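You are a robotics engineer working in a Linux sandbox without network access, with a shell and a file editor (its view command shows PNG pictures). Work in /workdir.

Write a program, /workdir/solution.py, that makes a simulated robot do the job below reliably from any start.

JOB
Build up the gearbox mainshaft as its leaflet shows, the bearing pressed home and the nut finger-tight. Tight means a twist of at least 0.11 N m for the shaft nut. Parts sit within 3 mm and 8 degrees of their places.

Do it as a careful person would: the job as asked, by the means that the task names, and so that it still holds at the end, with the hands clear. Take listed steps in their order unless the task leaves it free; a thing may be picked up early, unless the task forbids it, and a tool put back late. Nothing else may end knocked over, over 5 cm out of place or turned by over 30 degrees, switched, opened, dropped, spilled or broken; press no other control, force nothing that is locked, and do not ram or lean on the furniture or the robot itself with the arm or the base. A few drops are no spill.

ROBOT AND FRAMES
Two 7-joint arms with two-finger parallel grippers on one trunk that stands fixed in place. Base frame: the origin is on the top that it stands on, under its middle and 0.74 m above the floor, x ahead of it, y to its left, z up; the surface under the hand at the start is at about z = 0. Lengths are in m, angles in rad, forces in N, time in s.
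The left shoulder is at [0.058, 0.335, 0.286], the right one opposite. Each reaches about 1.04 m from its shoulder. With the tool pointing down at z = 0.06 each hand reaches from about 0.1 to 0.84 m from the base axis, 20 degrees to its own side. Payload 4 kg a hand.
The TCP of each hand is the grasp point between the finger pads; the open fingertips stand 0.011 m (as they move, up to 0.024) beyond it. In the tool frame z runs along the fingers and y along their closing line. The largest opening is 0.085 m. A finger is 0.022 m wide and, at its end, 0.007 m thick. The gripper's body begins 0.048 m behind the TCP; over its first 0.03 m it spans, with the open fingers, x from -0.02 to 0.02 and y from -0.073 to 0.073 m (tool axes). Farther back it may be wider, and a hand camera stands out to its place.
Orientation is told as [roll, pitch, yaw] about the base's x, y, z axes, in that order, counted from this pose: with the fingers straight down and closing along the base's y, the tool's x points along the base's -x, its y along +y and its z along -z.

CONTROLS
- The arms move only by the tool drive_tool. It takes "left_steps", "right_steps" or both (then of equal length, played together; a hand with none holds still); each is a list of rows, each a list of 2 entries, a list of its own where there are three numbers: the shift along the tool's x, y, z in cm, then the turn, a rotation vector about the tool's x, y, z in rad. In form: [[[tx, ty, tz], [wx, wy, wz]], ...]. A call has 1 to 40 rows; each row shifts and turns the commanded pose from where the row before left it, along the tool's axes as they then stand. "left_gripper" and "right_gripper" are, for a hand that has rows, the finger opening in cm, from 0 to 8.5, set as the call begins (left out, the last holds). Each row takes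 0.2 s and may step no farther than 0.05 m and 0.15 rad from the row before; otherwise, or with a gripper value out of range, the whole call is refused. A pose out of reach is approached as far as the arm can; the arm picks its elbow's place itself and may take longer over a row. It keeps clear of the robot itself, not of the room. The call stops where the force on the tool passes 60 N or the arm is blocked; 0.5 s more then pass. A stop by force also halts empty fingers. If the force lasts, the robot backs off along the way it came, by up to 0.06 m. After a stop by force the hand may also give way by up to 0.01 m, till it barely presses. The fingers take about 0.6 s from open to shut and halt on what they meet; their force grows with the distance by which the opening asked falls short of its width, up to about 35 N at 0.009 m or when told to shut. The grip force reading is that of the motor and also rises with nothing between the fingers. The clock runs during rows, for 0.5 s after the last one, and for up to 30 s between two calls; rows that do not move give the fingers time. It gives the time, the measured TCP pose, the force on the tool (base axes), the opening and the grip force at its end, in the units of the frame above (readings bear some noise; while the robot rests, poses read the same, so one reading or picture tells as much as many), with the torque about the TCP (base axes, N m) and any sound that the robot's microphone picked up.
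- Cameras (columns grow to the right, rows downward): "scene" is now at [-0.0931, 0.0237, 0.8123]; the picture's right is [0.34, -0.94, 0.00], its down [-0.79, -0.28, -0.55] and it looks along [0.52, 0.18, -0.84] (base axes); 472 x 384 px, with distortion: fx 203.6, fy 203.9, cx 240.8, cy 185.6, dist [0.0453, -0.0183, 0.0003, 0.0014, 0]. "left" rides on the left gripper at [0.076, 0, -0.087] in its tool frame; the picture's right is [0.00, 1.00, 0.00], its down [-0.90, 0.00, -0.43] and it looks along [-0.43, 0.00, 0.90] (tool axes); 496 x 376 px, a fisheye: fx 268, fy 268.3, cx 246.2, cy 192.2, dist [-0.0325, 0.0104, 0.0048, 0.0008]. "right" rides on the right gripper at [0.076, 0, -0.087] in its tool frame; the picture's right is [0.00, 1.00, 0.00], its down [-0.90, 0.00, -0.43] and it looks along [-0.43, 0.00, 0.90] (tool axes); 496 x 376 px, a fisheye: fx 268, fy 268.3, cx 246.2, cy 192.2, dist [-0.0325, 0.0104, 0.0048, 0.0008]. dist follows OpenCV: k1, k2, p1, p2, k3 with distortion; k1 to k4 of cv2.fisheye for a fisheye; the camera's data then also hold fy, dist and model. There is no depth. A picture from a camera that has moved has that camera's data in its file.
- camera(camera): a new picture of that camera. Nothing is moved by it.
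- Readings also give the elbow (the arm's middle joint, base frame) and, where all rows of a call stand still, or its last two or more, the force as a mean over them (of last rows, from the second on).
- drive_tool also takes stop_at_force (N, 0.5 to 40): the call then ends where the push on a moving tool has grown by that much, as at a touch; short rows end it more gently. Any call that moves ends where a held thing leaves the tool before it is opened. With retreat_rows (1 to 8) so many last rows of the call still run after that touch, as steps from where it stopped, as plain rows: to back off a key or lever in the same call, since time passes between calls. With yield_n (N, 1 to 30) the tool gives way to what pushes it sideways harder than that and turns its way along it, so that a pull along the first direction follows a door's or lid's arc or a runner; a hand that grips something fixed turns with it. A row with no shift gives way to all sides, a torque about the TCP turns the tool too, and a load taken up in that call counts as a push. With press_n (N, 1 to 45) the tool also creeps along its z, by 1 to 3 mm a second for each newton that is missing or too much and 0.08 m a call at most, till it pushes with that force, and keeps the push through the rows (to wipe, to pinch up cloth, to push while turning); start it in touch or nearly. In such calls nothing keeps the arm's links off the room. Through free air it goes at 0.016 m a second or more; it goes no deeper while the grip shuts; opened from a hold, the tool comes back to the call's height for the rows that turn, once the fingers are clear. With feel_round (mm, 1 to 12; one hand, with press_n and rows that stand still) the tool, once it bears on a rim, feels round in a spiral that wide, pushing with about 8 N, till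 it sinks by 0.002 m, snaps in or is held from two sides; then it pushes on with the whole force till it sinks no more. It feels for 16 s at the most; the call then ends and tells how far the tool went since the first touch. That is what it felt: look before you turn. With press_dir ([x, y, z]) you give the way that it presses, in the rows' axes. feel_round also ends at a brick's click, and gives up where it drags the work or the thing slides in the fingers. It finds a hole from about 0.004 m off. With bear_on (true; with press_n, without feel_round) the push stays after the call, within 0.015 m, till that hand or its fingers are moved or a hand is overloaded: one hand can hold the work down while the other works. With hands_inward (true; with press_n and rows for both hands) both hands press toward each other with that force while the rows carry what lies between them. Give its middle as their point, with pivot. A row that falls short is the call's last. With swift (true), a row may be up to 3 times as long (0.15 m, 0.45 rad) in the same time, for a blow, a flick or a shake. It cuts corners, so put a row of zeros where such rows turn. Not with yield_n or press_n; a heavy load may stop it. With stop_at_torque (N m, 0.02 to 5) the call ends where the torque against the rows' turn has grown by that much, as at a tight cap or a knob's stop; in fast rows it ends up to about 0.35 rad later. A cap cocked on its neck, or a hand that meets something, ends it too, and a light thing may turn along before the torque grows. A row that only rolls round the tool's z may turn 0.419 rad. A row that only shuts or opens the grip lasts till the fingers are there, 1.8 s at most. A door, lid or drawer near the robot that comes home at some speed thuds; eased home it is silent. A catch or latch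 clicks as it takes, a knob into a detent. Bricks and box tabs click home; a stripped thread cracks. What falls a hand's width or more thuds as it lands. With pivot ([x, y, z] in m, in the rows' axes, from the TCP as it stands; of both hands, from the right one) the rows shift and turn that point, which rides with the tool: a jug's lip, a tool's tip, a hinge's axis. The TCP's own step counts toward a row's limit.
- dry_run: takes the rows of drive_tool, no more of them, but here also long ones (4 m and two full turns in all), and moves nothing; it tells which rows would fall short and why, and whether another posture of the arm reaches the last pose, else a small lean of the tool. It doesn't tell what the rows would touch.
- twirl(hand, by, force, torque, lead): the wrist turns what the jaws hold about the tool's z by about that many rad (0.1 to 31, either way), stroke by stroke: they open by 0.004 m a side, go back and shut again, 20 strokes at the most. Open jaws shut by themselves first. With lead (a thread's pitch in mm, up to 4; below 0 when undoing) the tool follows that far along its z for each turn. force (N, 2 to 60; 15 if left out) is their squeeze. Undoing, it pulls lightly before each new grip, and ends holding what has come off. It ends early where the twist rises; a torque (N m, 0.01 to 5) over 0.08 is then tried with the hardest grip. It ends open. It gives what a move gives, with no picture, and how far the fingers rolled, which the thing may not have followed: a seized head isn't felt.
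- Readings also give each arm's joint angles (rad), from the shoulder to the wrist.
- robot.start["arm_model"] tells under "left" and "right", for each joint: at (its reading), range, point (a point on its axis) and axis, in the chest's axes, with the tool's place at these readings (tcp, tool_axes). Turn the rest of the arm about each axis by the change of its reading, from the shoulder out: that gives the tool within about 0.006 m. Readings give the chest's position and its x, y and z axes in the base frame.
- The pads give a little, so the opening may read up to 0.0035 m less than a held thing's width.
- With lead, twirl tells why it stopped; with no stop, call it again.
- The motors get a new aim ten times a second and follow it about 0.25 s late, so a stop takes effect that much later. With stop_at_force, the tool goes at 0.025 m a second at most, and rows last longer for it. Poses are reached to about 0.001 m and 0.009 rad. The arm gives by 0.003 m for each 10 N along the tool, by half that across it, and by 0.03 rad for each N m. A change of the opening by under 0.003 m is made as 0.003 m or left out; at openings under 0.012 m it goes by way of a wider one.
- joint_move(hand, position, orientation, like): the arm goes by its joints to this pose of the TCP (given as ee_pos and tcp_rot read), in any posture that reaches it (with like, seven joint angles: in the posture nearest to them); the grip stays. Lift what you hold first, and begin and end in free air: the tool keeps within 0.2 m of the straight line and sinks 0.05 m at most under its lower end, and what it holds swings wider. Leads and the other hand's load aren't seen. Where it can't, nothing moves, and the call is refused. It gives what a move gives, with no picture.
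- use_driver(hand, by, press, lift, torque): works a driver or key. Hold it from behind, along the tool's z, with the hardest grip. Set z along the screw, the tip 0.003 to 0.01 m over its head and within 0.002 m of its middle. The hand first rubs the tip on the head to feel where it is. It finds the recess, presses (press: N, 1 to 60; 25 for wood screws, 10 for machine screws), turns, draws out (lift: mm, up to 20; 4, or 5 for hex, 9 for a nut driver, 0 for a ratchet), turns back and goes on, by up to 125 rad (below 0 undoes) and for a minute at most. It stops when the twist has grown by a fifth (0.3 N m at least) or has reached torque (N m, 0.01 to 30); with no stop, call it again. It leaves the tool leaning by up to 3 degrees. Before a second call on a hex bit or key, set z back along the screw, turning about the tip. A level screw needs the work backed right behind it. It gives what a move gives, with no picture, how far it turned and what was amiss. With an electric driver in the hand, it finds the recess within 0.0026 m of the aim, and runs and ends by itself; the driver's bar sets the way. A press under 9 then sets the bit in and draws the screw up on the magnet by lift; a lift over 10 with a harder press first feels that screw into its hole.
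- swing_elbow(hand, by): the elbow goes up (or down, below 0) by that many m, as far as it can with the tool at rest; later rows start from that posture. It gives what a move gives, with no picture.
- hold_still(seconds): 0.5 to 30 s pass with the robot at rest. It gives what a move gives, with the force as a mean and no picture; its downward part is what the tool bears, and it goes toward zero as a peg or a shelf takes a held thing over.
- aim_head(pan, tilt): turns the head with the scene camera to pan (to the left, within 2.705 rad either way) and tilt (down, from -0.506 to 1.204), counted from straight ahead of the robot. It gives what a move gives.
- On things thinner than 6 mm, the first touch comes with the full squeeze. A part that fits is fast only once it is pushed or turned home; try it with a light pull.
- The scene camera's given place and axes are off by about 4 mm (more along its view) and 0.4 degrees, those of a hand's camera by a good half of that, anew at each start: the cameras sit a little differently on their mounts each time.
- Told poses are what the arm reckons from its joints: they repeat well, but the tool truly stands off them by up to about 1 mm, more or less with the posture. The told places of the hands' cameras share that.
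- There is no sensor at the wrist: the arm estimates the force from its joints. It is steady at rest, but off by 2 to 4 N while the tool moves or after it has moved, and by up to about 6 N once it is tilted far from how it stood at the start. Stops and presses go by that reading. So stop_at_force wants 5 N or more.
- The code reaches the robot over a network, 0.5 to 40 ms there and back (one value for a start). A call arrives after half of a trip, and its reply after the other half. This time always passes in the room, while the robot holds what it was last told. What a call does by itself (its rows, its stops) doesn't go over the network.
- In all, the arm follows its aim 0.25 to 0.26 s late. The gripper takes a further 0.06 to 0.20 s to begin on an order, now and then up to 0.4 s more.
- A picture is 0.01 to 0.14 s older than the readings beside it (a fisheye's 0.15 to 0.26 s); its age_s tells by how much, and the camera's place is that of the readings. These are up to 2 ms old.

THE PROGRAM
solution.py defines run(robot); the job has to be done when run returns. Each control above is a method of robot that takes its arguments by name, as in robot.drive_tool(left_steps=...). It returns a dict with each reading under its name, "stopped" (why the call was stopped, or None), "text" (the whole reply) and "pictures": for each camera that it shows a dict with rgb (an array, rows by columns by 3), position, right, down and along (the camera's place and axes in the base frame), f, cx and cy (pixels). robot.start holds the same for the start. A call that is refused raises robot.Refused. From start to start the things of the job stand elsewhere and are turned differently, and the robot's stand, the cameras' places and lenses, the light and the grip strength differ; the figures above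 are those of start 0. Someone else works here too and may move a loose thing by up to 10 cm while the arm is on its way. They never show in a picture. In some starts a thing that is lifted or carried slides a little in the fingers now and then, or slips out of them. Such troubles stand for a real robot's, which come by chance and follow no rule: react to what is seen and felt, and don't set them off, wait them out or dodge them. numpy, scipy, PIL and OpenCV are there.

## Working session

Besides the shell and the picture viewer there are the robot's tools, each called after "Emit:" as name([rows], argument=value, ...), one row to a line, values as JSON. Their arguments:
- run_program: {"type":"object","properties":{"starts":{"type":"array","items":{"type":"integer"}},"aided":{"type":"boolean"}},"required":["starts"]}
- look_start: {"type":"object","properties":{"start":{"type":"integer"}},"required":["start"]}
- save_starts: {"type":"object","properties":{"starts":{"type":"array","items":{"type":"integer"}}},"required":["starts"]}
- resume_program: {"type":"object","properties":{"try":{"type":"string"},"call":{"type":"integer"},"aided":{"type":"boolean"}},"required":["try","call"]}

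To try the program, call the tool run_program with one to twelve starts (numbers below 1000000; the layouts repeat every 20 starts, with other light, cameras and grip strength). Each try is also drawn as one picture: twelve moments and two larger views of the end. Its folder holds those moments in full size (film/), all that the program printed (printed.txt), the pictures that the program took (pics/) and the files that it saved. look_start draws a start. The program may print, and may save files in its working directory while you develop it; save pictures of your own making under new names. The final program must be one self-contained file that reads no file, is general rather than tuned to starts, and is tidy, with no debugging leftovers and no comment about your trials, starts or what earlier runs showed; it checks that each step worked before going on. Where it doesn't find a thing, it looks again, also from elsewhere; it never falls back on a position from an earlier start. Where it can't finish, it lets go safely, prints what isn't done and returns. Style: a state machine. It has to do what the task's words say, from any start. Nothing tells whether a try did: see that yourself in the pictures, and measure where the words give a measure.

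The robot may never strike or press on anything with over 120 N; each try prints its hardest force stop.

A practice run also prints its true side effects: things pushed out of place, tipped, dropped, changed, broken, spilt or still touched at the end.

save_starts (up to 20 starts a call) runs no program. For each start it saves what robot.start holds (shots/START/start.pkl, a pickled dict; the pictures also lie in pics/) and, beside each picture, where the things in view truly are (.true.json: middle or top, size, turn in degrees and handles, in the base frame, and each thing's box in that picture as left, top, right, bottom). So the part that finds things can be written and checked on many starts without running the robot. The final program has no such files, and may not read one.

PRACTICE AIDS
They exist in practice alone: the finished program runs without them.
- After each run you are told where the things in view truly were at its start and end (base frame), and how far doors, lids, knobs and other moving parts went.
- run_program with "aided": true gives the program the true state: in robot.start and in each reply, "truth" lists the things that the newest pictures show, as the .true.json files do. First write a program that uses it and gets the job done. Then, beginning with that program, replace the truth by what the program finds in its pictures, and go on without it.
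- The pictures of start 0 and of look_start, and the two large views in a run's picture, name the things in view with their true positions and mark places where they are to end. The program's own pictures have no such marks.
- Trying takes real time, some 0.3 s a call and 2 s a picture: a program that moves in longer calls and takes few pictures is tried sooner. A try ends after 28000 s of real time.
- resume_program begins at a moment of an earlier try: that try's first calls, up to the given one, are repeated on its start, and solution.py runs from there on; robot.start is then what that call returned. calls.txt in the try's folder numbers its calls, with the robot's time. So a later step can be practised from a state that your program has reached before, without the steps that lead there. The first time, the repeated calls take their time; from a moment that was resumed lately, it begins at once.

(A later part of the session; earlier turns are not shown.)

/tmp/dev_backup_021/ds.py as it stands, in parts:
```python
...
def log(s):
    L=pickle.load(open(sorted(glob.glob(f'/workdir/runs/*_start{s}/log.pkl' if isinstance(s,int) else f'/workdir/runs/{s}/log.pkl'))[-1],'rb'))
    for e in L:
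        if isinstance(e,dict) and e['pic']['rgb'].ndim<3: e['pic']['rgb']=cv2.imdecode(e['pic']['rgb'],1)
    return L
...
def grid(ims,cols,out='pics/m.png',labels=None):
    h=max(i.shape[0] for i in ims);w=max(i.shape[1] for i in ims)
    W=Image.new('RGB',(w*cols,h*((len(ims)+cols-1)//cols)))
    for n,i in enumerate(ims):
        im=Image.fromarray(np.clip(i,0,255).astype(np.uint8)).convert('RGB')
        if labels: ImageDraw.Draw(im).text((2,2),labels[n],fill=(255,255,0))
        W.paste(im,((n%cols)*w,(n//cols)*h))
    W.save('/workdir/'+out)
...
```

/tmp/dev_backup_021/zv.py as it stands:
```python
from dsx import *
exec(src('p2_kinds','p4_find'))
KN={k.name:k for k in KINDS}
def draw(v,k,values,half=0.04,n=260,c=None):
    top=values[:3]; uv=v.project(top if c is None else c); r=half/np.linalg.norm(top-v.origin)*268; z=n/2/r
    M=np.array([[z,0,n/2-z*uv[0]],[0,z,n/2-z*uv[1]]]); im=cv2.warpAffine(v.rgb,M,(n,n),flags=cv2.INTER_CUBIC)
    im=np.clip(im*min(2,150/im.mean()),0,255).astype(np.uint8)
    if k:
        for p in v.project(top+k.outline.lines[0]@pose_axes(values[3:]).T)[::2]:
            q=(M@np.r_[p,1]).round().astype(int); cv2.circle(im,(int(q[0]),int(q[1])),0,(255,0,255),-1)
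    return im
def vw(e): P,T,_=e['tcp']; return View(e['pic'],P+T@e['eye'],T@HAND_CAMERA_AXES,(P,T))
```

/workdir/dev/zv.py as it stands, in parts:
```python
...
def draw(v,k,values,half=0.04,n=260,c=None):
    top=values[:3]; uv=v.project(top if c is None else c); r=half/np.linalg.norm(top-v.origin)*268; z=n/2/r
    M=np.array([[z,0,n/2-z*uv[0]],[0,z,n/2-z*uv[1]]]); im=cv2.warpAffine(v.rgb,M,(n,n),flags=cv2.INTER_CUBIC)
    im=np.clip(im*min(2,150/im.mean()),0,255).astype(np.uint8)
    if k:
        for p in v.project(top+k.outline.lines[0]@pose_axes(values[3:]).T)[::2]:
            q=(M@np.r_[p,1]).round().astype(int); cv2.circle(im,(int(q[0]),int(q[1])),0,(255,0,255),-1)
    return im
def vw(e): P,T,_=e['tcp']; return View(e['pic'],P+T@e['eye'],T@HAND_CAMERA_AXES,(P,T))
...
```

Emit:
run_program(starts=[200,201,202,203,204,205,206])

```text
start 200: the program ran to its end; ended at 908 s after 525 calls; force stops 0; side effects: none; picture: runs/029_start200/film.png
truly, at the start (base frame, m): thrust collar middle [0.46, 0.485, 0.022], turned -90.0 degrees; bronze bush middle [0.522, 0.426, 0.008], turned 58.0 degrees; large golden gear middle [0.368, 0.401, 0.019], turned -160.0 degrees; thrust collar middle [0.378, 0.475, 0.015], turned -94.0 degrees; double sliding gear middle [0.245, 0.312, 0.029], turned 92.0 degrees; thrust collar middle [0.445, 0.163, 0.015], turned -79.0 degrees; bronze bush middle [0.377, -0.068, 0.008], turned 41.0 degrees; black gear middle [0.381, 0.065, 0.019], turned -11.0 degrees; small splined gear middle [0.454, 0.229, 0.019], turned -95.0 degrees; thrust collar middle [0.459, 0.014, 0.022], turned -94.0 degrees; seal sleeve middle [0.217, 0.224, 0.017], turned 89.0 degrees; ball bearing middle [0.25, 0.151,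 0.018], turned -57.0 degrees; shaft nut middle [0.274, 0.221, 0.018], turned 153.0 degrees; spark plug middle [0.487, 0.592, 0.048], turned -90.0 degrees; carrier nut middle [0.355, 0.58, 0.006], turned -90.0 degrees; carrier nut middle [0.41, 0.58, 0.006], turned -90.0 degrees
truly, at the end (base frame, m): large golden gear middle [0.366, 0.25, 0.071], turned -165.0 degrees; thrust collar middle [0.366, 0.251, 0.082], turned -107.0 degrees; double sliding gear middle [0.366, 0.251, 0.102], turned 150.0 degrees; black gear middle [0.367, 0.251, 0.132], turned -1.0 degrees; small splined gear middle [0.366, 0.251, 0.147], turned -31.0 degrees; thrust collar middle [0.366, 0.251, 0.157], turned -168.0 degrees; seal sleeve middle [0.366, 0.251, 0.178], turned -39.0 degrees; ball bearing middle [0.366, 0.251, 0.167], turned -147.0 degrees; shaft nut middle [0.366, 0.251, 0.188], turned 1.0 degrees; starter case middle [0.355, -0.335, 0.071], turned -90.0 degrees; new armature middle [0.44, -0.176, 0.06], turned -90.0 degrees; starter motor leaflet middle [0.659, -0.335, 0.133], turned -90.0 degrees; cam carrier middle [0.355, 0.69, 0.009], turned -90.0 degrees; burnt armature middle [0.44, -0.104, 0.06], turned -90.0 degrees; brush plate middle [0.295, -0.205, 0.006], turned -90.0 degrees; blue inlet camshaft middle [0.452, 1.035, 0.034], turned -90.0 degrees
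double sliding gear: something else lies there
seal sleeve: something else lies there
The mainshaft is built up.

start 201: the program ran to its end; ended at 1491 s after 895 calls; force stops 0; side effects: none; picture: runs/029_start201/film.png
truly, at the start (base frame, m): thrust collar middle [0.36, 0.485, 0.022], turned -90.0 degrees; bronze bush middle [0.149, 0.363, 0.02], turned 39.0 degrees; large golden gear middle [0.25, 0.41, 0.019], turned -118.0 degrees; thrust collar middle [0.36, 0.423, 0.022], turned -90.0 degrees; double sliding gear middle [0.094, 0.43, 0.02], turned -2.0 degrees; thrust collar middle [0.308, 0.122, 0.015], turned -119.0 degrees; bronze bush middle [0.126, 0.183, 0.02], turned 77.0 degrees; black gear middle [0.159, 0.073, 0.019], turned 131.0 degrees; small splined gear middle [0.279, 0.057, 0.019], turned 155.0 degrees; thrust collar middle [0.36, 0.015, 0.022], turned -90.0 degrees; seal sleeve middle [0.336, 0.34, 0.017], turned 161.0 degrees; ball bearing middle [0.145, 0.292, 0.018], turned -167.0 degrees; shaft nut middle [0.533, 0.027, 0.006], turned -117.0 degrees; burnt armature middle [0.34, -0.104, 0.06], turned -90.0 degrees; spark plug middle [0.387, 0.592, 0.048], turned -90.0 degrees; mainshaft leaflet middle [0.515, 0.293, 0.133], turned -90.0 degrees
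truly, at the end (base frame, m): large golden gear middle [0.265, 0.249, 0.071], turned -101.0 degrees; thrust collar middle [0.265, 0.25, 0.157], turned 44.0 degrees; double sliding gear middle [0.265, 0.25, 0.102], turned -150.0 degrees; thrust collar middle [0.265, 0.25, 0.082], turned 123.0 degrees; black gear middle [0.265, 0.25, 0.132], turned -163.0 degrees; small splined gear middle [0.265, 0.25, 0.147], turned -89.0 degrees; seal sleeve middle [0.265, 0.25, 0.178], turned -64.0 degrees; ball bearing middle [0.265, 0.25, 0.167], turned -75.0 degrees; shaft nut middle [0.265, 0.25, 0.188], turned -120.0 degrees; starter motor leaflet middle [0.559, -0.335, 0.133], turned -90.0 degrees; new armature middle [0.34, -0.176, 0.06], turned -90.0 degrees; starter case middle [0.255, -0.335, 0.071], turned -90.0 degrees; blue inlet camshaft middle [0.352, 1.035, 0.034], turned -90.0 degrees; cylinder head leaflet middle [0.559, 0.83, 0.133], turned -90.0 degrees; cam carrier middle [0.255, 0.69, 0.009], turned -90.0 degrees; burnt armature middle [0.34, -0.104, 0.06], turned -90.0 degrees
thrust collar: slipped out of the fingers
large golden gear: slipped out of the fingers
double sliding gear: something else lies there
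double sliding gear: is not as it was seen
thrust collar: the grip is not as wide as the part
ball bearing: slipped out of the fingers
ball bearing: slipped out of the fingers
ball bearing: slipped out of the fingers
shaft nut: slipped out of the fingers
The mainshaft is built up.

start 202: the program ran to its end; ended at 933 s after 565 calls; force stops 0; side effects: none; picture: runs/029_start202/film.png
truly, at the start (base frame, m): thrust collar middle [0.385, 0.229, 0.015], turned -98.0 degrees; bronze bush middle [0.511, -0.203, 0.008], turned -94.0 degrees; large golden gear middle [0.354, 0.137, 0.019], turned -69.0 degrees; thrust collar middle [0.46, 0.173, 0.022], turned -90.0 degrees; double sliding gear middle [0.287, -0.192, 0.029], turned 77.0 degrees; thrust collar middle [0.361, -0.222, 0.015], turned -69.0 degrees; bronze bush middle [0.47, -0.07, 0.02], turned 97.0 degrees; black gear middle [0.384, -0.125, 0.019], turned -128.0 degrees; small splined gear middle [0.52, 0.115, 0.007], turned -9.0 degrees; thrust collar middle [0.46, -0.235, 0.022], turned -90.0 degrees; seal sleeve middle [0.268, 0.149, 0.017], turned -53.0 degrees; ball bearing middle [0.11, 0.052, 0.006], turned 126.0 degrees; shaft nut middle [0.484, 0.046, 0.018], turned -50.0 degrees; gearbox mainshaft middle [0.365, 0.0, 0.104], turned -90.0 degrees; burnt armature middle [0.44, -0.354, 0.06], turned -90.0 degrees; mainshaft leaflet middle [0.657, 0.003, 0.133], turned -90.0 degrees
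truly, at the end (base frame, m): large golden gear middle [0.365, 0.0, 0.071], turned -63.0 degrees; double sliding gear middle [0.365, 0.0, 0.102], turned -151.0 degrees; black gear middle [0.365, 0.0, 0.132], turned -121.0 degrees; small splined gear middle [0.365, 0.0, 0.147], turned 150.0 degrees; seal sleeve middle [0.365, 0.0, 0.178], turned -45.0 degrees; ball bearing middle [0.365, 0.0, 0.167], turned 105.0 degrees; shaft nut middle [0.365, 0.0, 0.188], turned 59.0 degrees; starter case middle [0.355, -0.585, 0.071], turned -90.0 degrees; new armature middle [0.44, -0.426, 0.06], turned -90.0 degrees; brush plate middle [0.295, -0.455, 0.006], turned -90.0 degrees; cam carrier middle [0.355, 0.44, 0.009], turned -90.0 degrees; blue inlet camshaft middle [0.452, 0.785, 0.034], turned -90.0 degrees; cam carrier middle [0.355, 0.388, 0.009], turned -90.0 degrees; burnt armature middle [0.44, -0.354, 0.06], turned -90.0 degrees; carrier nut middle [0.24, 0.38, 0.006], turned -90.0 degrees; end cover middle [0.295, -0.36, 0.014], turned -90.0 degrees
bronze bush: slipped out of the fingers
seal sleeve: slipped out of the fingers
The mainshaft is built up.

start 203: the program ran to its end; ended at 824 s after 476 calls; force stops 0; side effects: none; picture: runs/029_start203/film.png
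truly, at the start (base frame, m): thrust collar middle [0.358, 0.244, 0.015], turned -104.0 degrees; bronze bush middle [0.291, -0.085, 0.02], turned 156.0 degrees; large golden gear middle [0.194, 0.139, 0.019], turned -151.0 degrees; thrust collar middle [0.41, 0.223, 0.022], turned -90.0 degrees; double sliding gear middle [0.278, 0.34, 0.02], turned 5.0 degrees; thrust collar middle [0.358, -0.163, 0.015], turned -93.0 degrees; bronze bush middle [0.373, -0.054, 0.02], turned -53.0 degrees; black gear middle [0.143, -0.046, 0.014], turned -88.0 degrees; small splined gear middle [0.293, 0.185, 0.019], turned 47.0 degrees; thrust collar middle [0.41, -0.185, 0.022], turned -90.0 degrees; seal sleeve middle [0.297, -0.163, 0.017], turned -133.0 degrees; ball bearing middle [0.217, 0.261, 0.018], turned -148.0 degrees; shaft nut middle [0.313, -0.294, 0.006], turned 170.0 degrees; burnt armature middle [0.39, -0.304, 0.06], turned -90.0 degrees; new armature middle [0.39, -0.376, 0.06], turned -90.0 degrees; spark plug middle [0.437, 0.392, 0.048], turned -90.0 degrees
truly, at the end (base frame, m): large golden gear middle [0.315, 0.051, 0.071], turned 128.0 degrees; double sliding gear middle [0.315, 0.05, 0.102], turned 150.0 degrees; black gear middle [0.315, 0.051, 0.132], turned -77.0 degrees; small splined gear middle [0.315, 0.051, 0.147], turned -91.0 degrees; thrust collar middle [0.314, 0.05, 0.157], turned -45.0 degrees; seal sleeve middle [0.315, 0.05, 0.178], turned -118.0 degrees; ball bearing middle [0.315, 0.05, 0.167], turned -178.0 degrees; shaft nut middle [0.315, 0.05, 0.188], turned -59.0 degrees; starter case middle [0.305, -0.535, 0.071], turned -90.0 degrees; new armature middle [0.39, -0.376, 0.06], turned -90.0 degrees; blue inlet camshaft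 middle [0.402, 0.835, 0.034], turned -90.0 degrees; brush plate middle [0.245, -0.405, 0.006], turned -90.0 degrees; cam carrier middle [0.305, 0.49, 0.009], turned -90.0 degrees; burnt armature middle [0.39, -0.304, 0.06], turned -90.0 degrees; starter motor leaflet middle [0.609, -0.535, 0.133], turned -90.0 degrees; cam carrier middle [0.305, 0.438, 0.009], turned -90.0 degrees
The mainshaft is built up.

start 204: the program ran to its end; ended at 1086 s after 681 calls; force stops 0; side effects: none; picture: runs/029_start204/film.png
truly, at the start (base frame, m): thrust collar middle [0.264, 0.404, 0.015], turned -126.0 degrees; bronze bush middle [0.418, 0.401, 0.008], turned 45.0 degrees; large golden gear middle [0.187, 0.505, 0.019], turned 165.0 degrees; thrust collar middle [0.263, 0.469, 0.015], turned -80.0 degrees; double sliding gear middle [0.381, 0.329, 0.029], turned -134.0 degrees; thrust collar middle [0.36, 0.127, 0.022], turned -90.0 degrees; bronze bush middle [0.2, 0.412, 0.02], turned 32.0 degrees; black gear middle [0.283, 0.155, 0.019], turned -10.0 degrees; small splined gear middle [0.175, 0.102, 0.019], turned 3.0 degrees; thrust collar middle [0.36, 0.065, 0.022], turned -90.0 degrees; seal sleeve middle [0.345, 0.216, 0.017], turned 52.0 degrees; ball bearing middle [0.107, 0.417, 0.014], turned 163.0 degrees; shaft nut middle [0.191, 0.199, 0.018], turned -162.0 degrees; spark plug middle [0.387, 0.642, 0.048], turned -90.0 degrees; burnt armature middle [0.34, -0.054, 0.06], turned -90.0 degrees; new armature middle [0.34, -0.126, 0.06], turned -90.0 degrees
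truly, at the end (base frame, m): large golden gear middle [0.266, 0.3, 0.071], turned 167.0 degrees; double sliding gear middle [0.265, 0.3, 0.102], turned -30.0 degrees; thrust collar middle [0.265, 0.301, 0.157], turned 165.0 degrees; black gear middle [0.266, 0.3, 0.132], turned -88.0 degrees; small splined gear middle [0.265, 0.3, 0.147], turned 30.0 degrees; thrust collar middle [0.265, 0.3, 0.082], turned -151.0 degrees; seal sleeve middle [0.265, 0.3, 0.178], turned 108.0 degrees; ball bearing middle [0.265, 0.3, 0.167], turned 16.0 degrees; shaft nut middle [0.265, 0.3, 0.188], turned 120.0 degrees; starter motor leaflet middle [0.559, -0.285, 0.133], turned -90.0 degrees; new armature middle [0.34, -0.126, 0.06], turned -90.0 degrees; starter case middle [0.255, -0.285, 0.071], turned -90.0 degrees; cam carrier middle [0.255, 0.74, 0.009], turned -90.0 degrees; burnt armature middle [0.34, -0.054, 0.06], turned -90.0 degrees; cam carrier middle [0.255, 0.688, 0.009], turned -90.0 degrees; cylinder head leaflet middle [0.559, 0.88, 0.133], turned -90.0 degrees
thrust collar: slipped out of the fingers
shaft nut: slipped out of the fingers
The mainshaft is built up.

start 205: the program ran to its end; ended at 911 s after 546 calls; force stops 0; side effects: none; picture: runs/029_start205/film.png
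truly, at the start (base frame, m): thrust collar middle [0.262, 0.487, 0.015], turned -112.0 degrees; bronze bush middle [0.342, 0.193, 0.02], turned 116.0 degrees; large golden gear middle [0.139, 0.516, 0.019], turned -93.0 degrees; thrust collar middle [0.36, 0.473, 0.022], turned -90.0 degrees; double sliding gear middle [0.31, 0.594, 0.022], turned 3.0 degrees; thrust collar middle [0.36, 0.127, 0.022], turned -90.0 degrees; bronze bush middle [0.156, 0.051, 0.02], turned -14.0 degrees; black gear middle [0.232, 0.123, 0.019], turned 71.0 degrees; small splined gear middle [0.223, 0.411, 0.019], turned 77.0 degrees; thrust collar middle [0.315, 0.067, 0.015], turned -84.0 degrees; seal sleeve middle [0.493, 0.01, 0.005], turned -159.0 degrees; ball bearing middle [0.373, 0.379, 0.018], turned -130.0 degrees; shaft nut middle [0.153, 0.372, 0.018], turned -27.0 degrees; burnt armature middle [0.34, -0.054, 0.06], turned -90.0 degrees; mainshaft leaflet middle [0.549, 0.281, 0.133], turned -87.0 degrees; new armature middle [0.34, -0.126, 0.06], turned -90.0 degrees
truly, at the end (base frame, m): large golden gear middle [0.265, 0.299, 0.071], turned -141.0 degrees; thrust collar middle [0.265, 0.3, 0.082], turned -90.0 degrees; double sliding gear middle [0.265, 0.3, 0.102], turned -30.0 degrees; thrust collar middle [0.265, 0.3, 0.157], turned 150.0 degrees; black gear middle [0.265, 0.3, 0.132], turned 120.0 degrees; small splined gear middle [0.265, 0.3, 0.147], turned 151.0 degrees; seal sleeve middle [0.265, 0.3, 0.178], turned -84.0 degrees; ball bearing middle [0.265, 0.3, 0.167], turned -115.0 degrees; shaft nut middle [0.265, 0.3, 0.188], turned -121.0 degrees; starter motor leaflet middle [0.559, -0.285, 0.133], turned -90.0 degrees; new armature middle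 [0.34, -0.126, 0.06], turned -90.0 degrees; starter case middle [0.255, -0.285, 0.071], turned -90.0 degrees; cam carrier middle [0.255, 0.74, 0.009], turned -90.0 degrees; burnt armature middle [0.34, -0.054, 0.06], turned -90.0 degrees; cam carrier middle [0.255, 0.688, 0.009], turned -90.0 degrees; cylinder head leaflet middle [0.558, 0.88, 0.133], turned -90.0 degrees
seal sleeve: something else lies there
seal sleeve: something else lies there
seal sleeve: something else lies there
The mainshaft is built up.

start 206: the program ran to its end; ended at 916 s after 556 calls; force stops 0; side effects: none; picture: runs/029_start206/film.png
truly, at the start (base frame, m): thrust collar middle [0.35, 0.409, 0.015], turned -83.0 degrees; bronze bush middle [0.332, 0.508, 0.008], turned 6.0 degrees; large golden gear middle [0.328, 0.338, 0.019], turned 159.0 degrees; thrust collar middle [0.41, 0.373, 0.022], turned -90.0 degrees; double sliding gear middle [0.387, 0.085, 0.029], turned -91.0 degrees; thrust collar middle [0.356, 0.004, 0.015], turned -54.0 degrees; bronze bush middle [0.469, 0.06, 0.008], turned -156.0 degrees; black gear middle [0.149, 0.153, 0.015], turned 153.0 degrees; small splined gear middle [0.151, 0.022, 0.014], turned 30.0 degrees; thrust collar middle [0.41, -0.035, 0.022], turned -90.0 degrees; seal sleeve middle [0.475, 0.347, 0.005], turned -50.0 degrees; ball bearing middle [0.189, 0.289, 0.018], turned -149.0 degrees; shaft nut middle [0.252, 0.022, 0.018], turned -83.0 degrees; spark plug middle [0.437, 0.542, 0.048], turned -90.0 degrees; burnt armature middle [0.39, -0.154, 0.06], turned -90.0 degrees; dowel pin middle [0.437, 0.58, 0.021], turned -90.0 degrees
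truly, at the end (base frame, m): large golden gear middle [0.315, 0.201, 0.071], turned 162.0 degrees; thrust collar middle [0.315, 0.2, 0.082], turned -82.0 degrees; double sliding gear middle [0.315, 0.2, 0.102], turned -30.0 degrees; black gear middle [0.316, 0.2, 0.132], turned -119.0 degrees; small splined gear middle [0.315, 0.2, 0.147], turned 150.0 degrees; thrust collar middle [0.315, 0.2, 0.157], turned -135.0 degrees; seal sleeve middle [0.315, 0.2, 0.178], turned -65.0 degrees; ball bearing middle [0.315, 0.2, 0.167], turned 166.0 degrees; shaft nut middle [0.315, 0.2, 0.188], turned -60.0 degrees; starter case middle [0.305, -0.385, 0.071], turned -90.0 degrees; starter motor leaflet middle [0.609, -0.385, 0.133], turned -90.0 degrees; new armature middle [0.39, -0.226, 0.06], turned -90.0 degrees; cam carrier middle [0.305, 0.64, 0.009], turned -90.0 degrees; blue inlet camshaft middle [0.402, 0.985, 0.034], turned -90.0 degrees; burnt armature middle [0.39, -0.154, 0.06], turned -90.0 degrees; cam carrier middle [0.305, 0.588, 0.009], turned -90.0 degrees
ball bearing: is not as it was seen
ball bearing: has been moved
seal sleeve: something else lies there
The mainshaft is built up.
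```

```bash
cd /workdir; cp solution.py dev/good_029.py
```

```text
(no output)
```

View /workdir/runs/029_start201/film.png

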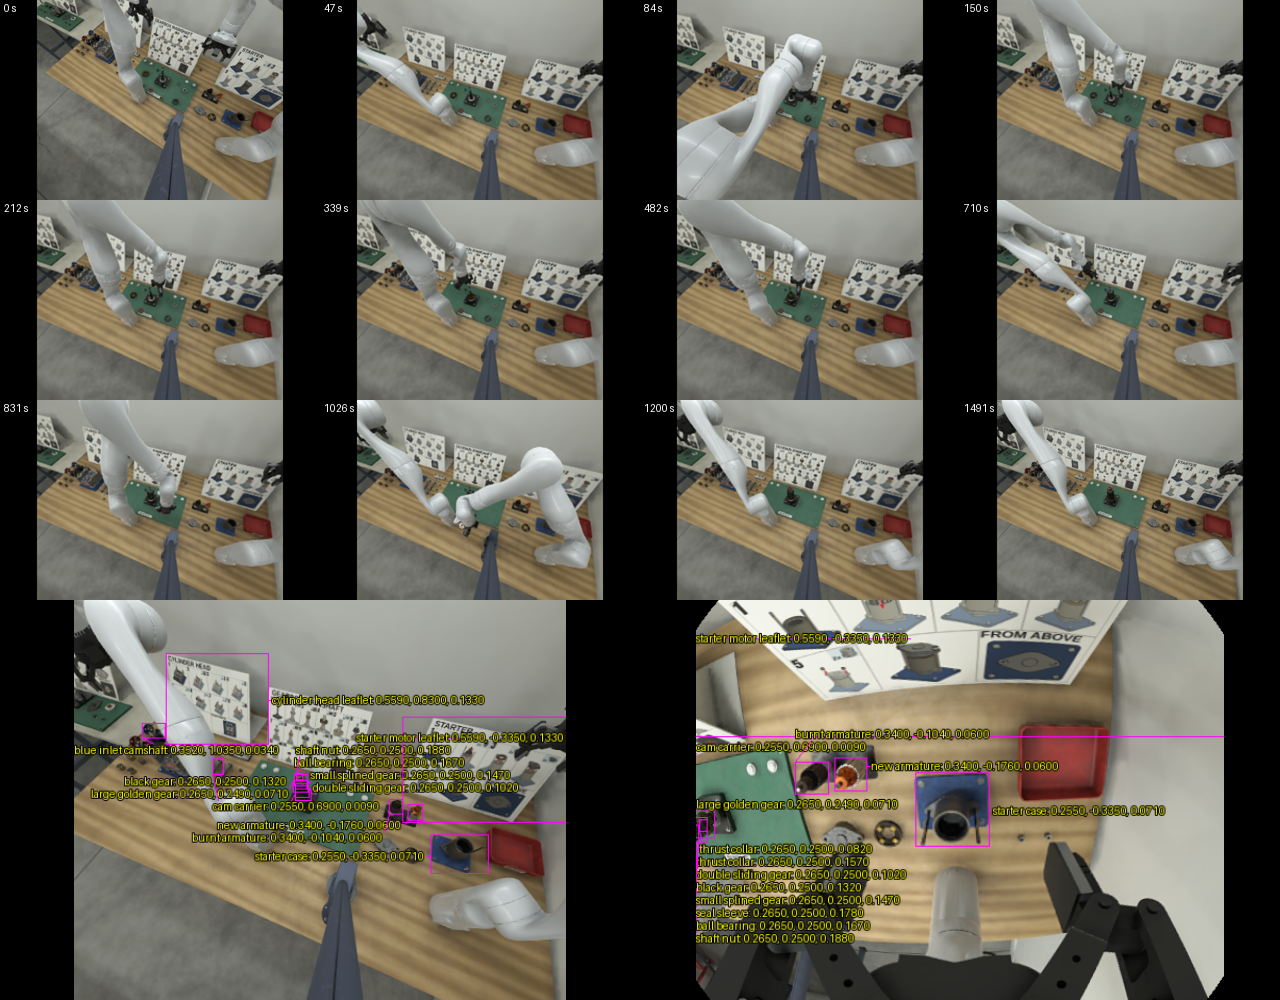

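```bash
cd /workdir/dev; grep -v SLID ../runs/028_start186/debug.txt | cut -c1-200 | grep -v '^     !' | grep -A400 'THROWN.* 90)' | head -90; echo ---182;  grep -v SLID ../runs/028_start182/debug.txt | cut -c1-200 | grep -v '^     !' | grep -A32 'THROWN.* 90)' | head -80; grep -h THROWN ../runs/028_*/printed.txt
```

```text
     THROWN ([0.239, 0.417, 0.023], 90)
[12 shaft nut] survey t=375 real=318 pic=49 mem=377
     stand [0.314 0.2   0.196] -0.011 0.433 [0.306 0.201 0.   ] [0.14 0.27]
[12 shaft nut] choose t=403 real=340 pic=57 mem=377
     candidates [(0.29, 1.0), 0.34, (0.05, 1.0), 0.19, 0.19]
[12 shaft nut] inspect t=403 real=345 pic=57 mem=377
     grasp left [0.248 0.437 0.039] heading 1.3 tilt 1.0 lean 0.59 cost 36.9
     from [0.307 0.385 0.076] cost 0.0 effort 1.154
     look merit 0.42 [0.239 0.416 0.023] tilt 93 err [-0.  -0.5 -0.1] true tilt 90
[12 shaft nut] approach t=416 real=352 pic=58 mem=377
     grasp left [0.248 0.436 0.037] heading -1.76 tilt -1.0 lean 0.68 cost 67.8
     hover merit 0.29 [0.239 0.417 0.018] tilt 88 err [-0.4 -0.4 -4.7] true tilt 90
     grasp left [0.249 0.436 0.033] heading -1.74 tilt -1.0 lean 0.67 cost 123.8
[12 shaft nut] take t=427 real=359 pic=59 mem=377
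     SETBACK a finger met something
[12 shaft nut] inspect t=433 real=363 pic=59 mem=377
     grasp right [0.238 0.396 0.035] heading 1.22 tilt -1.0 lean 0.61 cost 110.1
     tried 12
     from [0.237 0.359 0.055] cost 0.0 effort 1.928
     look merit 0.44 [0.239 0.416 0.021] tilt 87 err [ 0.3 -1.  -1.7] true tilt 90
[12 shaft nut] approach t=448 real=377 pic=60 mem=377
     grasp right [0.238 0.394 0.036] heading 1.22 tilt -1.0 lean 0.69 cost 97.5
     hover merit 0.3 [0.239 0.416 0.024] tilt 92 err [ 0.4 -0.9  0.5] true tilt 90
     grasp right [0.231 0.396 0.039] heading 1.34 tilt -1.0 lean 0.64 cost 36.2
     hover merit 0.21 [0.239 0.416 0.023] tilt 88 err [ 0.2 -0.8  0.2] true tilt 90
     SETBACK is not as it was seen
[12 shaft nut] inspect t=452 real=383 pic=62 mem=377
     grasp left [0.242 0.436 0.041] heading 1.24 tilt 1.0 lean 0.55 cost 27.0
     from [0.304 0.373 0.076] cost 0.0 effort 1.164
     look merit 0.43 [0.239 0.417 0.022] tilt 93 err [ 0.5 -0.5 -0.9] true tilt 90
[12 shaft nut] approach t=465 real=390 pic=63 mem=377
     grasp left [0.248 0.435 0.039] heading -1.76 tilt -1.0 lean 0.57 cost 59.1
     hover merit 0.32 [0.239 0.417 0.02 ] tilt 92 err [ 0.2 -0.3 -3. ] true tilt 90
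     grasp left [0.248 0.435 0.036] heading -1.71 tilt -1.0 lean 0.59 cost 92.7
[12 shaft nut] take t=476 real=395 pic=64 mem=377
     SETBACK a finger met something
[12 shaft nut] inspect t=482 real=398 pic=64 mem=377
     grasp left [0.248 0.435 0.036] heading -1.71 tilt -1.0 lean 0.59 cost 93.7
     from [0.258 0.485 0.073] cost 0.0 effort 0.953
     look merit 0.39 [0.24  0.417 0.023] tilt 93 err [ 0.5  0.1 -0. ] true tilt 90
[12 shaft nut] approach t=486 real=402 pic=65 mem=377
     grasp left [0.249 0.435 0.04 ] heading -1.76 tilt -1.0 lean 0.58 cost 53.5
     hover merit 0.32 [0.239 0.417 0.021] tilt 92 err [ 0.5  0.  -2.3] true tilt 90
     grasp left [0.249 0.435 0.037] heading -1.75 tilt -1.0 lean 0.58 cost 80.7
[12 shaft nut] take t=488 real=404 pic=66 mem=377
     SETBACK a finger met something
[12 shaft nut] inspect t=495 real=407 pic=66 mem=377
     grasp left [0.249 0.435 0.037] heading -1.75 tilt -1.0 lean 0.58 cost 81.0
     from [0.258 0.485 0.074] cost 0.0 effort 0.948
     look merit 0.38 [0.239 0.417 0.023] tilt 88 err [ 0.2  0.  -0.3] true tilt 90
[12 shaft nut] approach t=499 real=411 pic=67 mem=377
     grasp left [0.248 0.436 0.039] heading -1.74 tilt -1.0 lean 0.59 cost 58.1
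     hover merit 0.3 [0.239 0.417 0.02 ] tilt 92 err [ 0.1  0.  -3. ] true tilt 90
     grasp left [0.241 0.437 0.037] heading 1.27 tilt 1.0 lean 0.57 cost 77.2
     hover merit 0.33 [0.239 0.417 0.022] tilt 90 err [ 0.4  0.2 -1. ] true tilt 90
     grasp left [0.241 0.438 0.038] heading 1.21 tilt 1.0 lean 0.63 cost 77.7
[12 shaft nut] take t=509 real=418 pic=69 mem=377
     SETBACK a finger met something
[12 shaft nut] inspect t=515 real=420 pic=69 mem=377
     tried 1
     grasp left [0.241 0.438 0.038] heading 1.21 tilt 1.0 lean 0.63 cost 77.7
     from [0.307 0.385 0.075] cost 0.0 effort 1.173
     look merit 0.41 [0.24  0.417 0.024] tilt 89 err [ 1.  -0.4  0.6] true tilt 90
[12 shaft nut] approach t=524 real=426 pic=70 mem=377
     grasp left [0.243 0.395 0.038] heading 1.16 tilt -1.0 lean 0.75 cost 119.1
     hover merit 0.25 [0.24  0.417 0.023] tilt 90 err [ 1.2 -0.4  0.3] true tilt 90
     grasp left [0.239 0.438 0.038] heading 1.22 tilt 1.0 lean 0.68 cost 96.6
     hover merit 0.25 [0.239 0.417 0.021] tilt 90 err [ 0.1 -0.3 -2.4] true tilt 90
     grasp left [0.24  0.438 0.036] heading 1.23 tilt 1.0 lean 0.63 cost 101.9
[12 shaft nut] take t=536 real=432 pic=72 mem=377
     SETBACK a finger met something
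[12 shaft nut] inspect t=542 real=434 pic=72 mem=377
     tried 1
     grasp left [0.24  0.438 0.036] heading 1.23 tilt 1.0 lean 0.63 cost 102.0
     from [0.306 0.384 0.074] cost 0.0 effort 1.17
     look merit 0.4 [0.239 0.416 0.023] tilt 93 err [ 0.1 -0.5  0.3] true tilt 90
[12 shaft nut] approach t=551 real=440 pic=73 mem=377
     grasp left [0.241 0.438 0.038] heading 1.23 tilt 1.0 lean 0.67 cost 72.6
     hover merit 0.31 [0.239 0.417 0.022] tilt 92 err [ 0.1 -0.  -1. ] true tilt 90
     grasp left [0.248 0.437 0.037] heading 1.41 tilt 1.0 lean 0.65 cost 82.2
     hover merit 0.33 [0.239 0.417 0.022] tilt 92 err [ 0.1 -0.3 -0.8] true tilt 90
     grasp left [0.241 0.438 0.037] heading 1.22 tilt 1.0 lean 0.66 cost 83.3
     hover merit 0.27 [0.239 0.417 0.022] tilt 92 err [ 0.5 -0.4 -0.5] true tilt 90
     grasp left [0.242 0.438 0.038] heading 1.22 tilt 1.0 lean 0.65 cost 74.9
[12 shaft nut] take t=565 real=451 pic=76 mem=377
     SETBACK a finger met something
[12 shaft nut] inspect t=571 real=454 pic=76 mem=377
     tried 1
     grasp left [0.242 0.438 0.038] heading 1.22 tilt 1.0 lean 0.65 cost 74.9
     from [0.307 0.384 0.075] cost 0.0 effort 1.174
---182
     THROWN ([0.354, -0.152, 0.023], 90)
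[12 shaft nut] survey t=329 real=275 pic=45 mem=412
     stand [0.365 0.    0.196] -0.005 0.524 [0.357 0.    0.   ] [0.14  0.271]
[12 shaft nut] choose t=355 real=296 pic=53 mem=412
     candidates [(0.21, 1.0), 0.42, (0.03, 0.5), 0.23, 0.21]
[12 shaft nut] inspect t=355 real=303 pic=53 mem=412
     grasp left [ 0.335 -0.146  0.039] heading -0.21 tilt -1.0 lean 0.57 cost 12.2
     from [ 0.276 -0.131  0.075] cost 0.0 effort 0.945
     look merit 0.43 [ 0.354 -0.151  0.023] tilt 87 err [-0.2  1.  -0. ] true tilt 90
[12 shaft nut] approach t=367 real=309 pic=54 mem=412
     grasp left [ 0.334 -0.142  0.038] heading -0.16 tilt -1.0 lean 0.67 cost 70.5
     hover merit 0.31 [ 0.354 -0.151  0.022] tilt 87 err [-0.1  0.9 -1.2] true tilt 90
     grasp left [ 0.334 -0.142  0.037] heading -0.16 tilt -1.0 lean 0.67 cost 84.2
[12 shaft nut] take t=371 real=313 pic=55 mem=412
     SETBACK a finger met something
[12 shaft nut] inspect t=377 real=315 pic=55 mem=412
     grasp left [ 0.334 -0.142  0.037] heading -0.16 tilt -1.0 lean 0.67 cost 93.2
     from [ 0.286 -0.133  0.075] cost 0.0 effort 0.973
     look merit 0.33 [ 0.354 -0.151  0.022] tilt 90 err [-0.3  0.6 -0.7] true tilt 90
[12 shaft nut] approach t=382 real=319 pic=56 mem=412
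     grasp left [ 0.333 -0.15   0.038] heading -0.32 tilt -1.0 lean 0.61 cost 67.2
     hover merit 0.21 [ 0.354 -0.151  0.022] tilt 90 err [-0.1  0.6 -0.8] true tilt 90
     grasp left [ 0.335 -0.142  0.038] heading -0.17 tilt -1.0 lean 0.61 cost 72.6
     hover merit 0.32 [ 0.354 -0.151  0.022] tilt 90 err [ 0.1  0.6 -1.3] true tilt 90
     grasp left [ 0.334 -0.145  0.038] heading -0.17 tilt -1.0 lean 0.58 cost 47.6
[12 shaft nut] take t=386 real=324 pic=58 mem=412
     closed 0.023 off [ 0.4 -0.6  3. ] hold [ 1.9 -0.  24.2] -0.999
[12 shaft nut] set_down t=396 real=329 pic=58 mem=412
     set down [0.308 0.206 0.012]
[12 shaft nut] inspect t=409 real=337 pic=58 mem=413
     grasp left [0.308 0.206 0.04 ] heading -2.09 tilt 0.0 lean 0.0 cost 2.3
     from [0.346 0.272 0.076] cost 0.023 effort 0.784
     look merit 0.55 [0.308 0.207 0.017] tilt 0 err [ 0.1 -0.  -1. ] true tilt 0
THROWN double sliding gear True ([0.343, 0.329, 0.029], 0)
THROWN double sliding gear True ([0.317, 0.127, 0.029], 0)
THROWN shaft nut True ([0.366, 0.143, 0.018], 0)
THROWN double sliding gear True ([0.231, -0.109, 0.029], 0)
THROWN double sliding gear True ([0.274, -0.006, 0.029], 0)
THROWN shaft nut True ([0.354, -0.152, 0.023], 90)
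THROWN double sliding gear True ([0.463, 0.083, 0.029], 0)
THROWN small splined gear True ([0.318, 0.23, 0.019], 0)
THROWN double sliding gear False ([0.38, 0.33, 0.029], 0)
THROWN double sliding gear False ([0.342, 0.407, 0.029], 0)
THROWN shaft nut True ([0.335, 0.38, 0.018], 0)
THROWN double sliding gear False ([0.243, 0.086, 0.029], 0)
THROWN seal sleeve True ([0.189, 0.2, 0.024], 90)
THROWN double sliding gear True ([0.547, -0.045, 0.017], 180)
THROWN double sliding gear True ([0.333, 0.113, 0.029], 0)
THROWN shaft nut True ([0.239, 0.417, 0.023], 90)
THROWN double sliding gear True ([0.347, -0.08, 0.029], 180)
THROWN double sliding gear True ([0.237, -0.046, 0.035], 144)
THROWN shaft nut True ([0.218, 0.143, 0.018], 180)
THROWN double sliding gear True ([0.296, 0.394, 0.02], 167)
THROWN seal sleeve True ([0.324, -0.093, 0.017], 180)
THROWN double sliding gear True ([0.259, 0.096, 0.036], 31)
THROWN double sliding gear True ([0.24, 0.011, 0.036], 105)
```

```bash
cd /workdir/runs; ls | sed 's/_start.*//' | uniq -c | tr '\n' ' '; echo; for d in 01[5-9]_* 02[0-5]_*; do [ -f $d/debug.txt ] && grep -v SLID $d/debug.txt | awk -v d=$d '/held thing left/{pos=$2" "$3" "$4" "$5; want=1} /^\[/{cur=$2" "$3} want&&/look merit/{ if (match($0,/err \[[^]]*\]/)) {e=substr($0,RSTART+5,RLENGTH-6); split(e,a," "); if (a[1]*a[1]+a[2]*a[2]<64) {print d, cur, "slip at", pos, "true tilt", $NF; want=0}}}'; done | cut -c1-150
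```

```text
      1 002       1 003       1 004       1 005       1 006       1 007       1 008       1 009       1 010       4 011       2 012       9 013       9 014       1 015       1 016       1 017       8 018       6 019       6 020       1 021      12 022       8 023       7 024       7 025       1 026       1 027       6 028       7 029 
017_start2 seal sleeve] slip at [0.363 0.002 0.197] stopped true tilt 0
018_start60 large golden slip at [0.36 0.377 0.249] stopped true tilt 0
018_start60 thrust collar] slip at [0.378 0.475 0.1 ] true tilt 0
018_start61 thrust collar] slip at [0.308 0.123 0.105] stopped true tilt 0
018_start63 ball bearing] slip at [0.217 0.262 0.103] stopped true tilt 180
018_start67 thrust collar] slip at [0.308 0.175 0.103] stopped true tilt 0
018_start67 double sliding slip at [ 0.33 -0.082 0.124] true tilt 0
018_start67 ball bearing] slip at [ 0.21 -0.038 0.104] true tilt 0
019_start82 small splined slip at [0.39 0.15 0.086] stopped true tilt 0
019_start83 thrust collar] slip at [0.356 0.245 0.248] stopped true tilt 180
019_start83 thrust collar] slip at [0.373 0.23 0.102] stopped true tilt 180
019_start83 double sliding slip at [0.339 0.253 0.241] stopped true tilt 0
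019_start83 small splined slip at [0.293 0.185 0.092] stopped true tilt 0
023_start121 bronze bush] slip at [0.265 0.251 0.228] stopped true tilt 0
023_start130 thrust collar] slip at [0.461 0.015 0.242] stopped true tilt 0
024_start144 thrust collar] slip at [0.262 0.346 0.249] stopped true tilt 0
024_start152 small splined slip at [0.274 0.296 0.101] stopped true tilt 0
024_start152 small splined slip at [0.313 0.399 0.249] stopped true tilt 0
024_start155 small splined slip at [0.465 0.136 0.082] stopped true tilt 0
025_start160 bronze bush] slip at [0.293 0.041 0.133] stopped true tilt 90
025_start160 ball bearing] slip at [0.252 0.151 0.098] stopped true tilt 0
025_start162 bronze bush] slip at [ 0.343 -0.2 0.067] true tilt 0
025_start162 thrust collar] slip at [ 0.288 -0. 0.247] true tilt 0
025_start179 thrust collar] slip at [ 0.373 -0.178 0.24 true tilt 0
```

```bash
cd /workdir/dev; cat dsx.py ds.py; cat > q1.py <<'EOF'
from zv import *
ims=[]
for d in ('028_start180','028_start189','028_start187','023_start121'):
    L=log(d)
    for i,e in enumerate(L):
        t=[t for t in e['truth'] or [] if t['name']=='double sliding gear']
        if e['state'] in('inspect','approach') and e['step']==4 and t and 60<t[0]['tilt']<150 and 'sight' in e:
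            c=np.array(t[0]['centre']); vals=e['sight'][1]
            if np.linalg.norm(vals[:2]-c[:2])<0.05:
                print(len(ims),d,i,e['state'],c,t[0]['tilt'],t[0]['yaw'],round(e['sight'][2],2))
                ims.append(draw(vw(e),None,vals,0.05,200,c))
grid(ims[:42],7)
EOF
export OMP_NUM_THREADS=1 OPENBLAS_NUM_THREADS=1; python q1.py
```

```text
from ds import *
from functools import cached_property
exec(src('p0_head','p1_view'))
MA=np.array([[0,1,0],[-0.9026,0,-0.4305],[-0.4305,0,0.9026]]).T
CAL=pickle.load(open('/workdir/dev/cal.pkl','rb'))
def view(e,s):
    P,T,_=e['tcp']; return View(e['pic'],P+T@(HAND_CAMERA+CAL[s,e['cam']]),T@MA,(P,T))
import pickle,glob,numpy as np,cv2,os
from PIL import Image,ImageDraw
np.set_printoptions(precision=4,suppress=True,linewidth=200)
def src(*names):
    return '\n'.join(open(f'/workdir/dev/{n}.py').read() for n in names)
def log(s):
    L=pickle.load(open(sorted(glob.glob(f'/workdir/runs/*_start{s}/log.pkl' if isinstance(s,int) else f'/workdir/runs/{s}/log.pkl'))[-1],'rb'))
    for e in L:
        if isinstance(e,dict) and e['pic']['rgb'].ndim<3: e['pic']['rgb']=cv2.imdecode(e['pic']['rgb'],1)
    return L
NAMES=['thrust collar','bronze bush','large golden gear','double sliding gear','black gear','small splined gear','ball bearing','seal sleeve','shaft nut']
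def fresh(e):
    t=e['tag'][1]; c=[u for u in e['truth'] if u['name']==t['name'] and np.linalg.norm(np.array(u['centre'])-t['centre'])<0.003]
    return c[0] if c else None
def grid(ims,cols,out='pics/m.png',labels=None):
    h=max(i.shape[0] for i in ims);w=max(i.shape[1] for i in ims)
    W=Image.new('RGB',(w*cols,h*((len(ims)+cols-1)//cols)))
    for n,i in enumerate(ims):
        im=Image.fromarray(np.clip(i,0,255).astype(np.uint8)).convert('RGB')
        if labels: ImageDraw.Draw(im).text((2,2),labels[n],fill=(255,255,0))
        W.paste(im,((n%cols)*w,(n//cols)*h))
    W.save('/workdir/'+out)
def rect(v,c,half,n,yaw=0,img=None):
    a=np.linspace(-half,half,n); ex=np.array([np.cos(yaw),np.sin(yaw),0]); ey=np.array([np.sin(yaw),-np.cos(yaw),0])
    uv=v.project(np.array(c)+a[None,:,None]*ex+a[:,None,None]*ey).astype(np.float32)
    return cv2.remap(v.rgb if img is None else img,uv[...,0],uv[...,1],cv2.INTER_CUBIC)
0 028_start180 90 inspect [0.291 0.076 0.036] 105 -166.0 0.0
1 028_start180 91 approach [0.291 0.076 0.036] 105 -166.0 -0.04
2 028_start180 92 inspect [0.291 0.076 0.036] 105 -166.0 0.11
3 028_start180 93 approach [0.291 0.076 0.036] 105 -166.0 0.02
4 028_start180 94 inspect [0.291 0.076 0.036] 105 -166.0 -0.03
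5 028_start180 95 approach [0.291 0.076 0.036] 105 -166.0 -0.09
6 028_start180 104 inspect [0.291 0.076 0.036] 105 -166.0 0.09
7 028_start180 105 approach [0.291 0.076 0.036] 105 -166.0 0.04
8 028_start189 50 inspect [0.293 0.021 0.035] 105 -107.0 0.16
9 028_start189 51 approach [0.293 0.021 0.035] 105 -107.0 -0.04
10 028_start189 52 inspect [0.293 0.021 0.035] 105 -107.0 -0.02
11 028_start189 53 approach [0.293 0.021 0.035] 105 -107.0 -0.02
12 028_start189 54 approach [0.293 0.021 0.035] 105 -107.0 -0.05
13 028_start189 55 inspect [0.293 0.021 0.035] 105 -107.0 0.09
14 028_start189 56 approach [0.293 0.021 0.035] 105 -107.0 -0.09
15 028_start189 65 inspect [0.293 0.021 0.035] 105 -107.0 0.01
16 028_start189 66 approach [0.293 0.021 0.035] 105 -107.0 -0.06
17 028_start189 67 inspect [0.293 0.021 0.035] 105 -107.0 0.06
18 028_start189 68 approach [0.293 0.021 0.035] 105 -107.0 -0.04
19 028_start189 69 inspect [0.296 0.018 0.035] 105 -102.0 -0.03
20 028_start189 70 approach [0.296 0.018 0.035] 105 -102.0 -0.08
21 028_start189 79 inspect [0.296 0.018 0.035] 105 -102.0 -0.02
22 028_start189 80 approach [0.296 0.018 0.035] 105 -102.0 -0.12
23 028_start189 81 inspect [0.296 0.018 0.035] 105 -102.0 0.01
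24 028_start189 82 approach [0.296 0.018 0.035] 105 -102.0 -0.09
25 028_start189 83 approach [0.296 0.018 0.035] 105 -102.0 -0.03
26 028_start189 84 inspect [0.296 0.018 0.035] 105 -102.0 0.04
27 028_start189 85 approach [0.296 0.018 0.035] 105 -102.0 -0.04
28 028_start189 116 inspect [0.296 0.018 0.035] 105 -102.0 0.05
29 028_start189 117 inspect [0.296 0.018 0.035] 105 -102.0 0.01
30 028_start189 118 inspect [0.296 0.018 0.035] 105 -102.0 0.08
31 028_start189 119 approach [0.296 0.018 0.035] 105 -102.0 -0.02
32 028_start189 120 inspect [0.296 0.018 0.035] 105 -102.0 0.02
33 028_start189 121 approach [0.296 0.018 0.035] 105 -102.0 -0.1
34 028_start189 131 inspect [0.296 0.018 0.035] 105 -102.0 0.0
35 028_start189 132 approach [0.296 0.018 0.035] 105 -102.0 -0.01
36 028_start187 21 inspect [ 0.293 -0.074  0.035] 104 104.0 0.24
37 028_start187 22 approach [ 0.293 -0.074  0.035] 104 104.0 0.11
38 028_start187 31 inspect [ 0.301 -0.064  0.036] 105 75.0 0.09
39 028_start187 32 approach [ 0.301 -0.064  0.036] 105 75.0 0.08
40 028_start187 46 inspect [ 0.237 -0.046  0.035] 144 96.0 0.32
41 028_start187 47 approach [ 0.237 -0.046  0.035] 144 96.0 0.25
42 028_start187 48 inspect [ 0.293 -0.069  0.035] 104 99.0 0.14
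43 028_start187 49 approach [ 0.293 -0.069  0.035] 104 99.0 0.05
44 028_start187 105 inspect [0.232 0.245 0.036] 105 13.0 -0.38
45 028_start187 114 inspect [0.232 0.245 0.036] 105 13.0 -0.02
46 028_start187 123 inspect [0.232 0.245 0.036] 105 13.0 0.18
47 028_start187 124 approach [0.232 0.245 0.036] 105 13.0 -0.03
48 028_start187 125 inspect [0.232 0.245 0.036] 105 13.0 0.14
49 028_start187 126 approach [0.232 0.245 0.036] 105 13.0 -0.05
50 028_start187 136 inspect [0.232 0.245 0.036] 105 13.0 -0.02
51 028_start187 137 approach [0.232 0.245 0.036] 105 13.0 -0.02
52 028_start187 138 approach [0.232 0.245 0.036] 105 13.0 -0.0
53 028_start187 139 inspect [0.232 0.245 0.036] 105 13.0 0.24
54 028_start187 140 approach [0.232 0.245 0.036] 105 13.0 0.06
55 028_start187 141 approach [0.232 0.245 0.036] 105 13.0 0.21Traceback (most recent call last):
  File "/workdir/dev/q1.py", line 4, in <module>
    L=log(d)
  File "/workdir/dev/ds.py", line 7, in log
    L=pickle.load(open(sorted(glob.glob(f'/workdir/runs/*_start{s}/log.pkl' if isinstance(s,int) else f'/workdir/runs/{s}/log.pkl'))[-1],'rb'))
                       ~~~~~~~~~~~~~~~~~~~~~~~~~~~~~~~~~~~~~~~~~~~~~~~~~~~~~~~~~~~~~~~~~~~~~~~~~~~~~~~~~~~~~~~~~~~~~~~~~~~~~~~~~~~~~^^^^
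IndexError: list index out of range
```

```bash
cd /workdir/dev; sed -i "s/,'023_start121')/)/; s/ims\[:42\]/ims[:56:2]/" q1.py; export OMP_NUM_THREADS=1 OPENBLAS_NUM_THREADS=1; python q1.py > /dev/null; ls ../runs/023_start121; tail -30 ../runs/023_start121/debug.txt | cut -c1-160
```

```text
debug.txt
dry.txt
pics
printed.txt
solution.py
[4 double sliding gear] choose t=263 real=276 pic=32
     candidates [0.14, 0.08, 0.01, 0.01, 0.0]
[4 double sliding gear] inspect t=263 real=307 pic=32
     grasp left [0.095 0.46  0.034] heading 1.68 tilt 1.0 lean 0.82 cost 11.5
     look merit 0.22 [0.094 0.431 0.021] tilt 16 err [0.5 0.7 0.9] true tilt 14
[4 double sliding gear] approach t=282 real=319 pic=33
     grasp left [0.09  0.437 0.049] heading 0.97 tilt -0.6 lean 0.51 cost 5.1
     hover merit 0.12 [0.094 0.431 0.02 ] tilt 15 err [ 0.2  0.6 -0.3] true tilt 14
     grasp left [0.09  0.437 0.048] heading 0.98 tilt -0.6 lean 0.52 cost 5.1
[4 double sliding gear] take t=289 real=329 pic=34
     closed 0.042 off [-0.092 -0.415 -0.088] hold [ 1.2 -0.  13.2] -0.6
[4 double sliding gear] set_down t=299 real=333 pic=34
     set down [0.308 0.413 0.012]
     ! [0.196 0.476 0.251] stopped in row 8 (left hand): the held thing left the tool; the commanded pose is now the measured one ['heard: thud']
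     SLID [  9.4   0.1  27.4 -15.4] -> [ 161.6 -231.3  134.9   34.8] at [0.196 0.476 0.251] gap 0.0
[4 double sliding gear] recover t=301 real=335 pic=34
     SLID [ 161.6 -231.3  134.9   34.8] -> [ 182.6 -283.8  128.3  148.8] at [0.196 0.475 0.251] gap 0.0
     SETBACK slipped out of the fingers
[4 double sliding gear] survey t=302 real=335 pic=34
     stand [0.266 0.25  0.196] 0.024 0.583 [0.257 0.251 0.   ] [0.14  0.269]
[4 double sliding gear] choose t=329 real=361 pic=42
     candidates [(0.28, 1.0), (-0.19, 1.0), (-0.04, 0.6), (-0.12, 0.5), (-0.34, 1.0)]
[4 double sliding gear] inspect t=329 real=413 pic=42
     none playable 0
     SETBACK out of reach
[4 double sliding gear] survey t=329 real=413 pic=42
     stand [0.265 0.251 0.196] -0.001 0.551 [0.257 0.251 0.   ] [0.14  0.268]
[4 double sliding gear] choose t=376 real=448 pic=50
     candidates [(0.35, 1.0), (-0.2, 1.0), (-0.21, 1.0), (-0.16, 0.7), (-0.29, 0.9)]
[4 double sliding gear] inspect t=376 real=2395 pic=50
```

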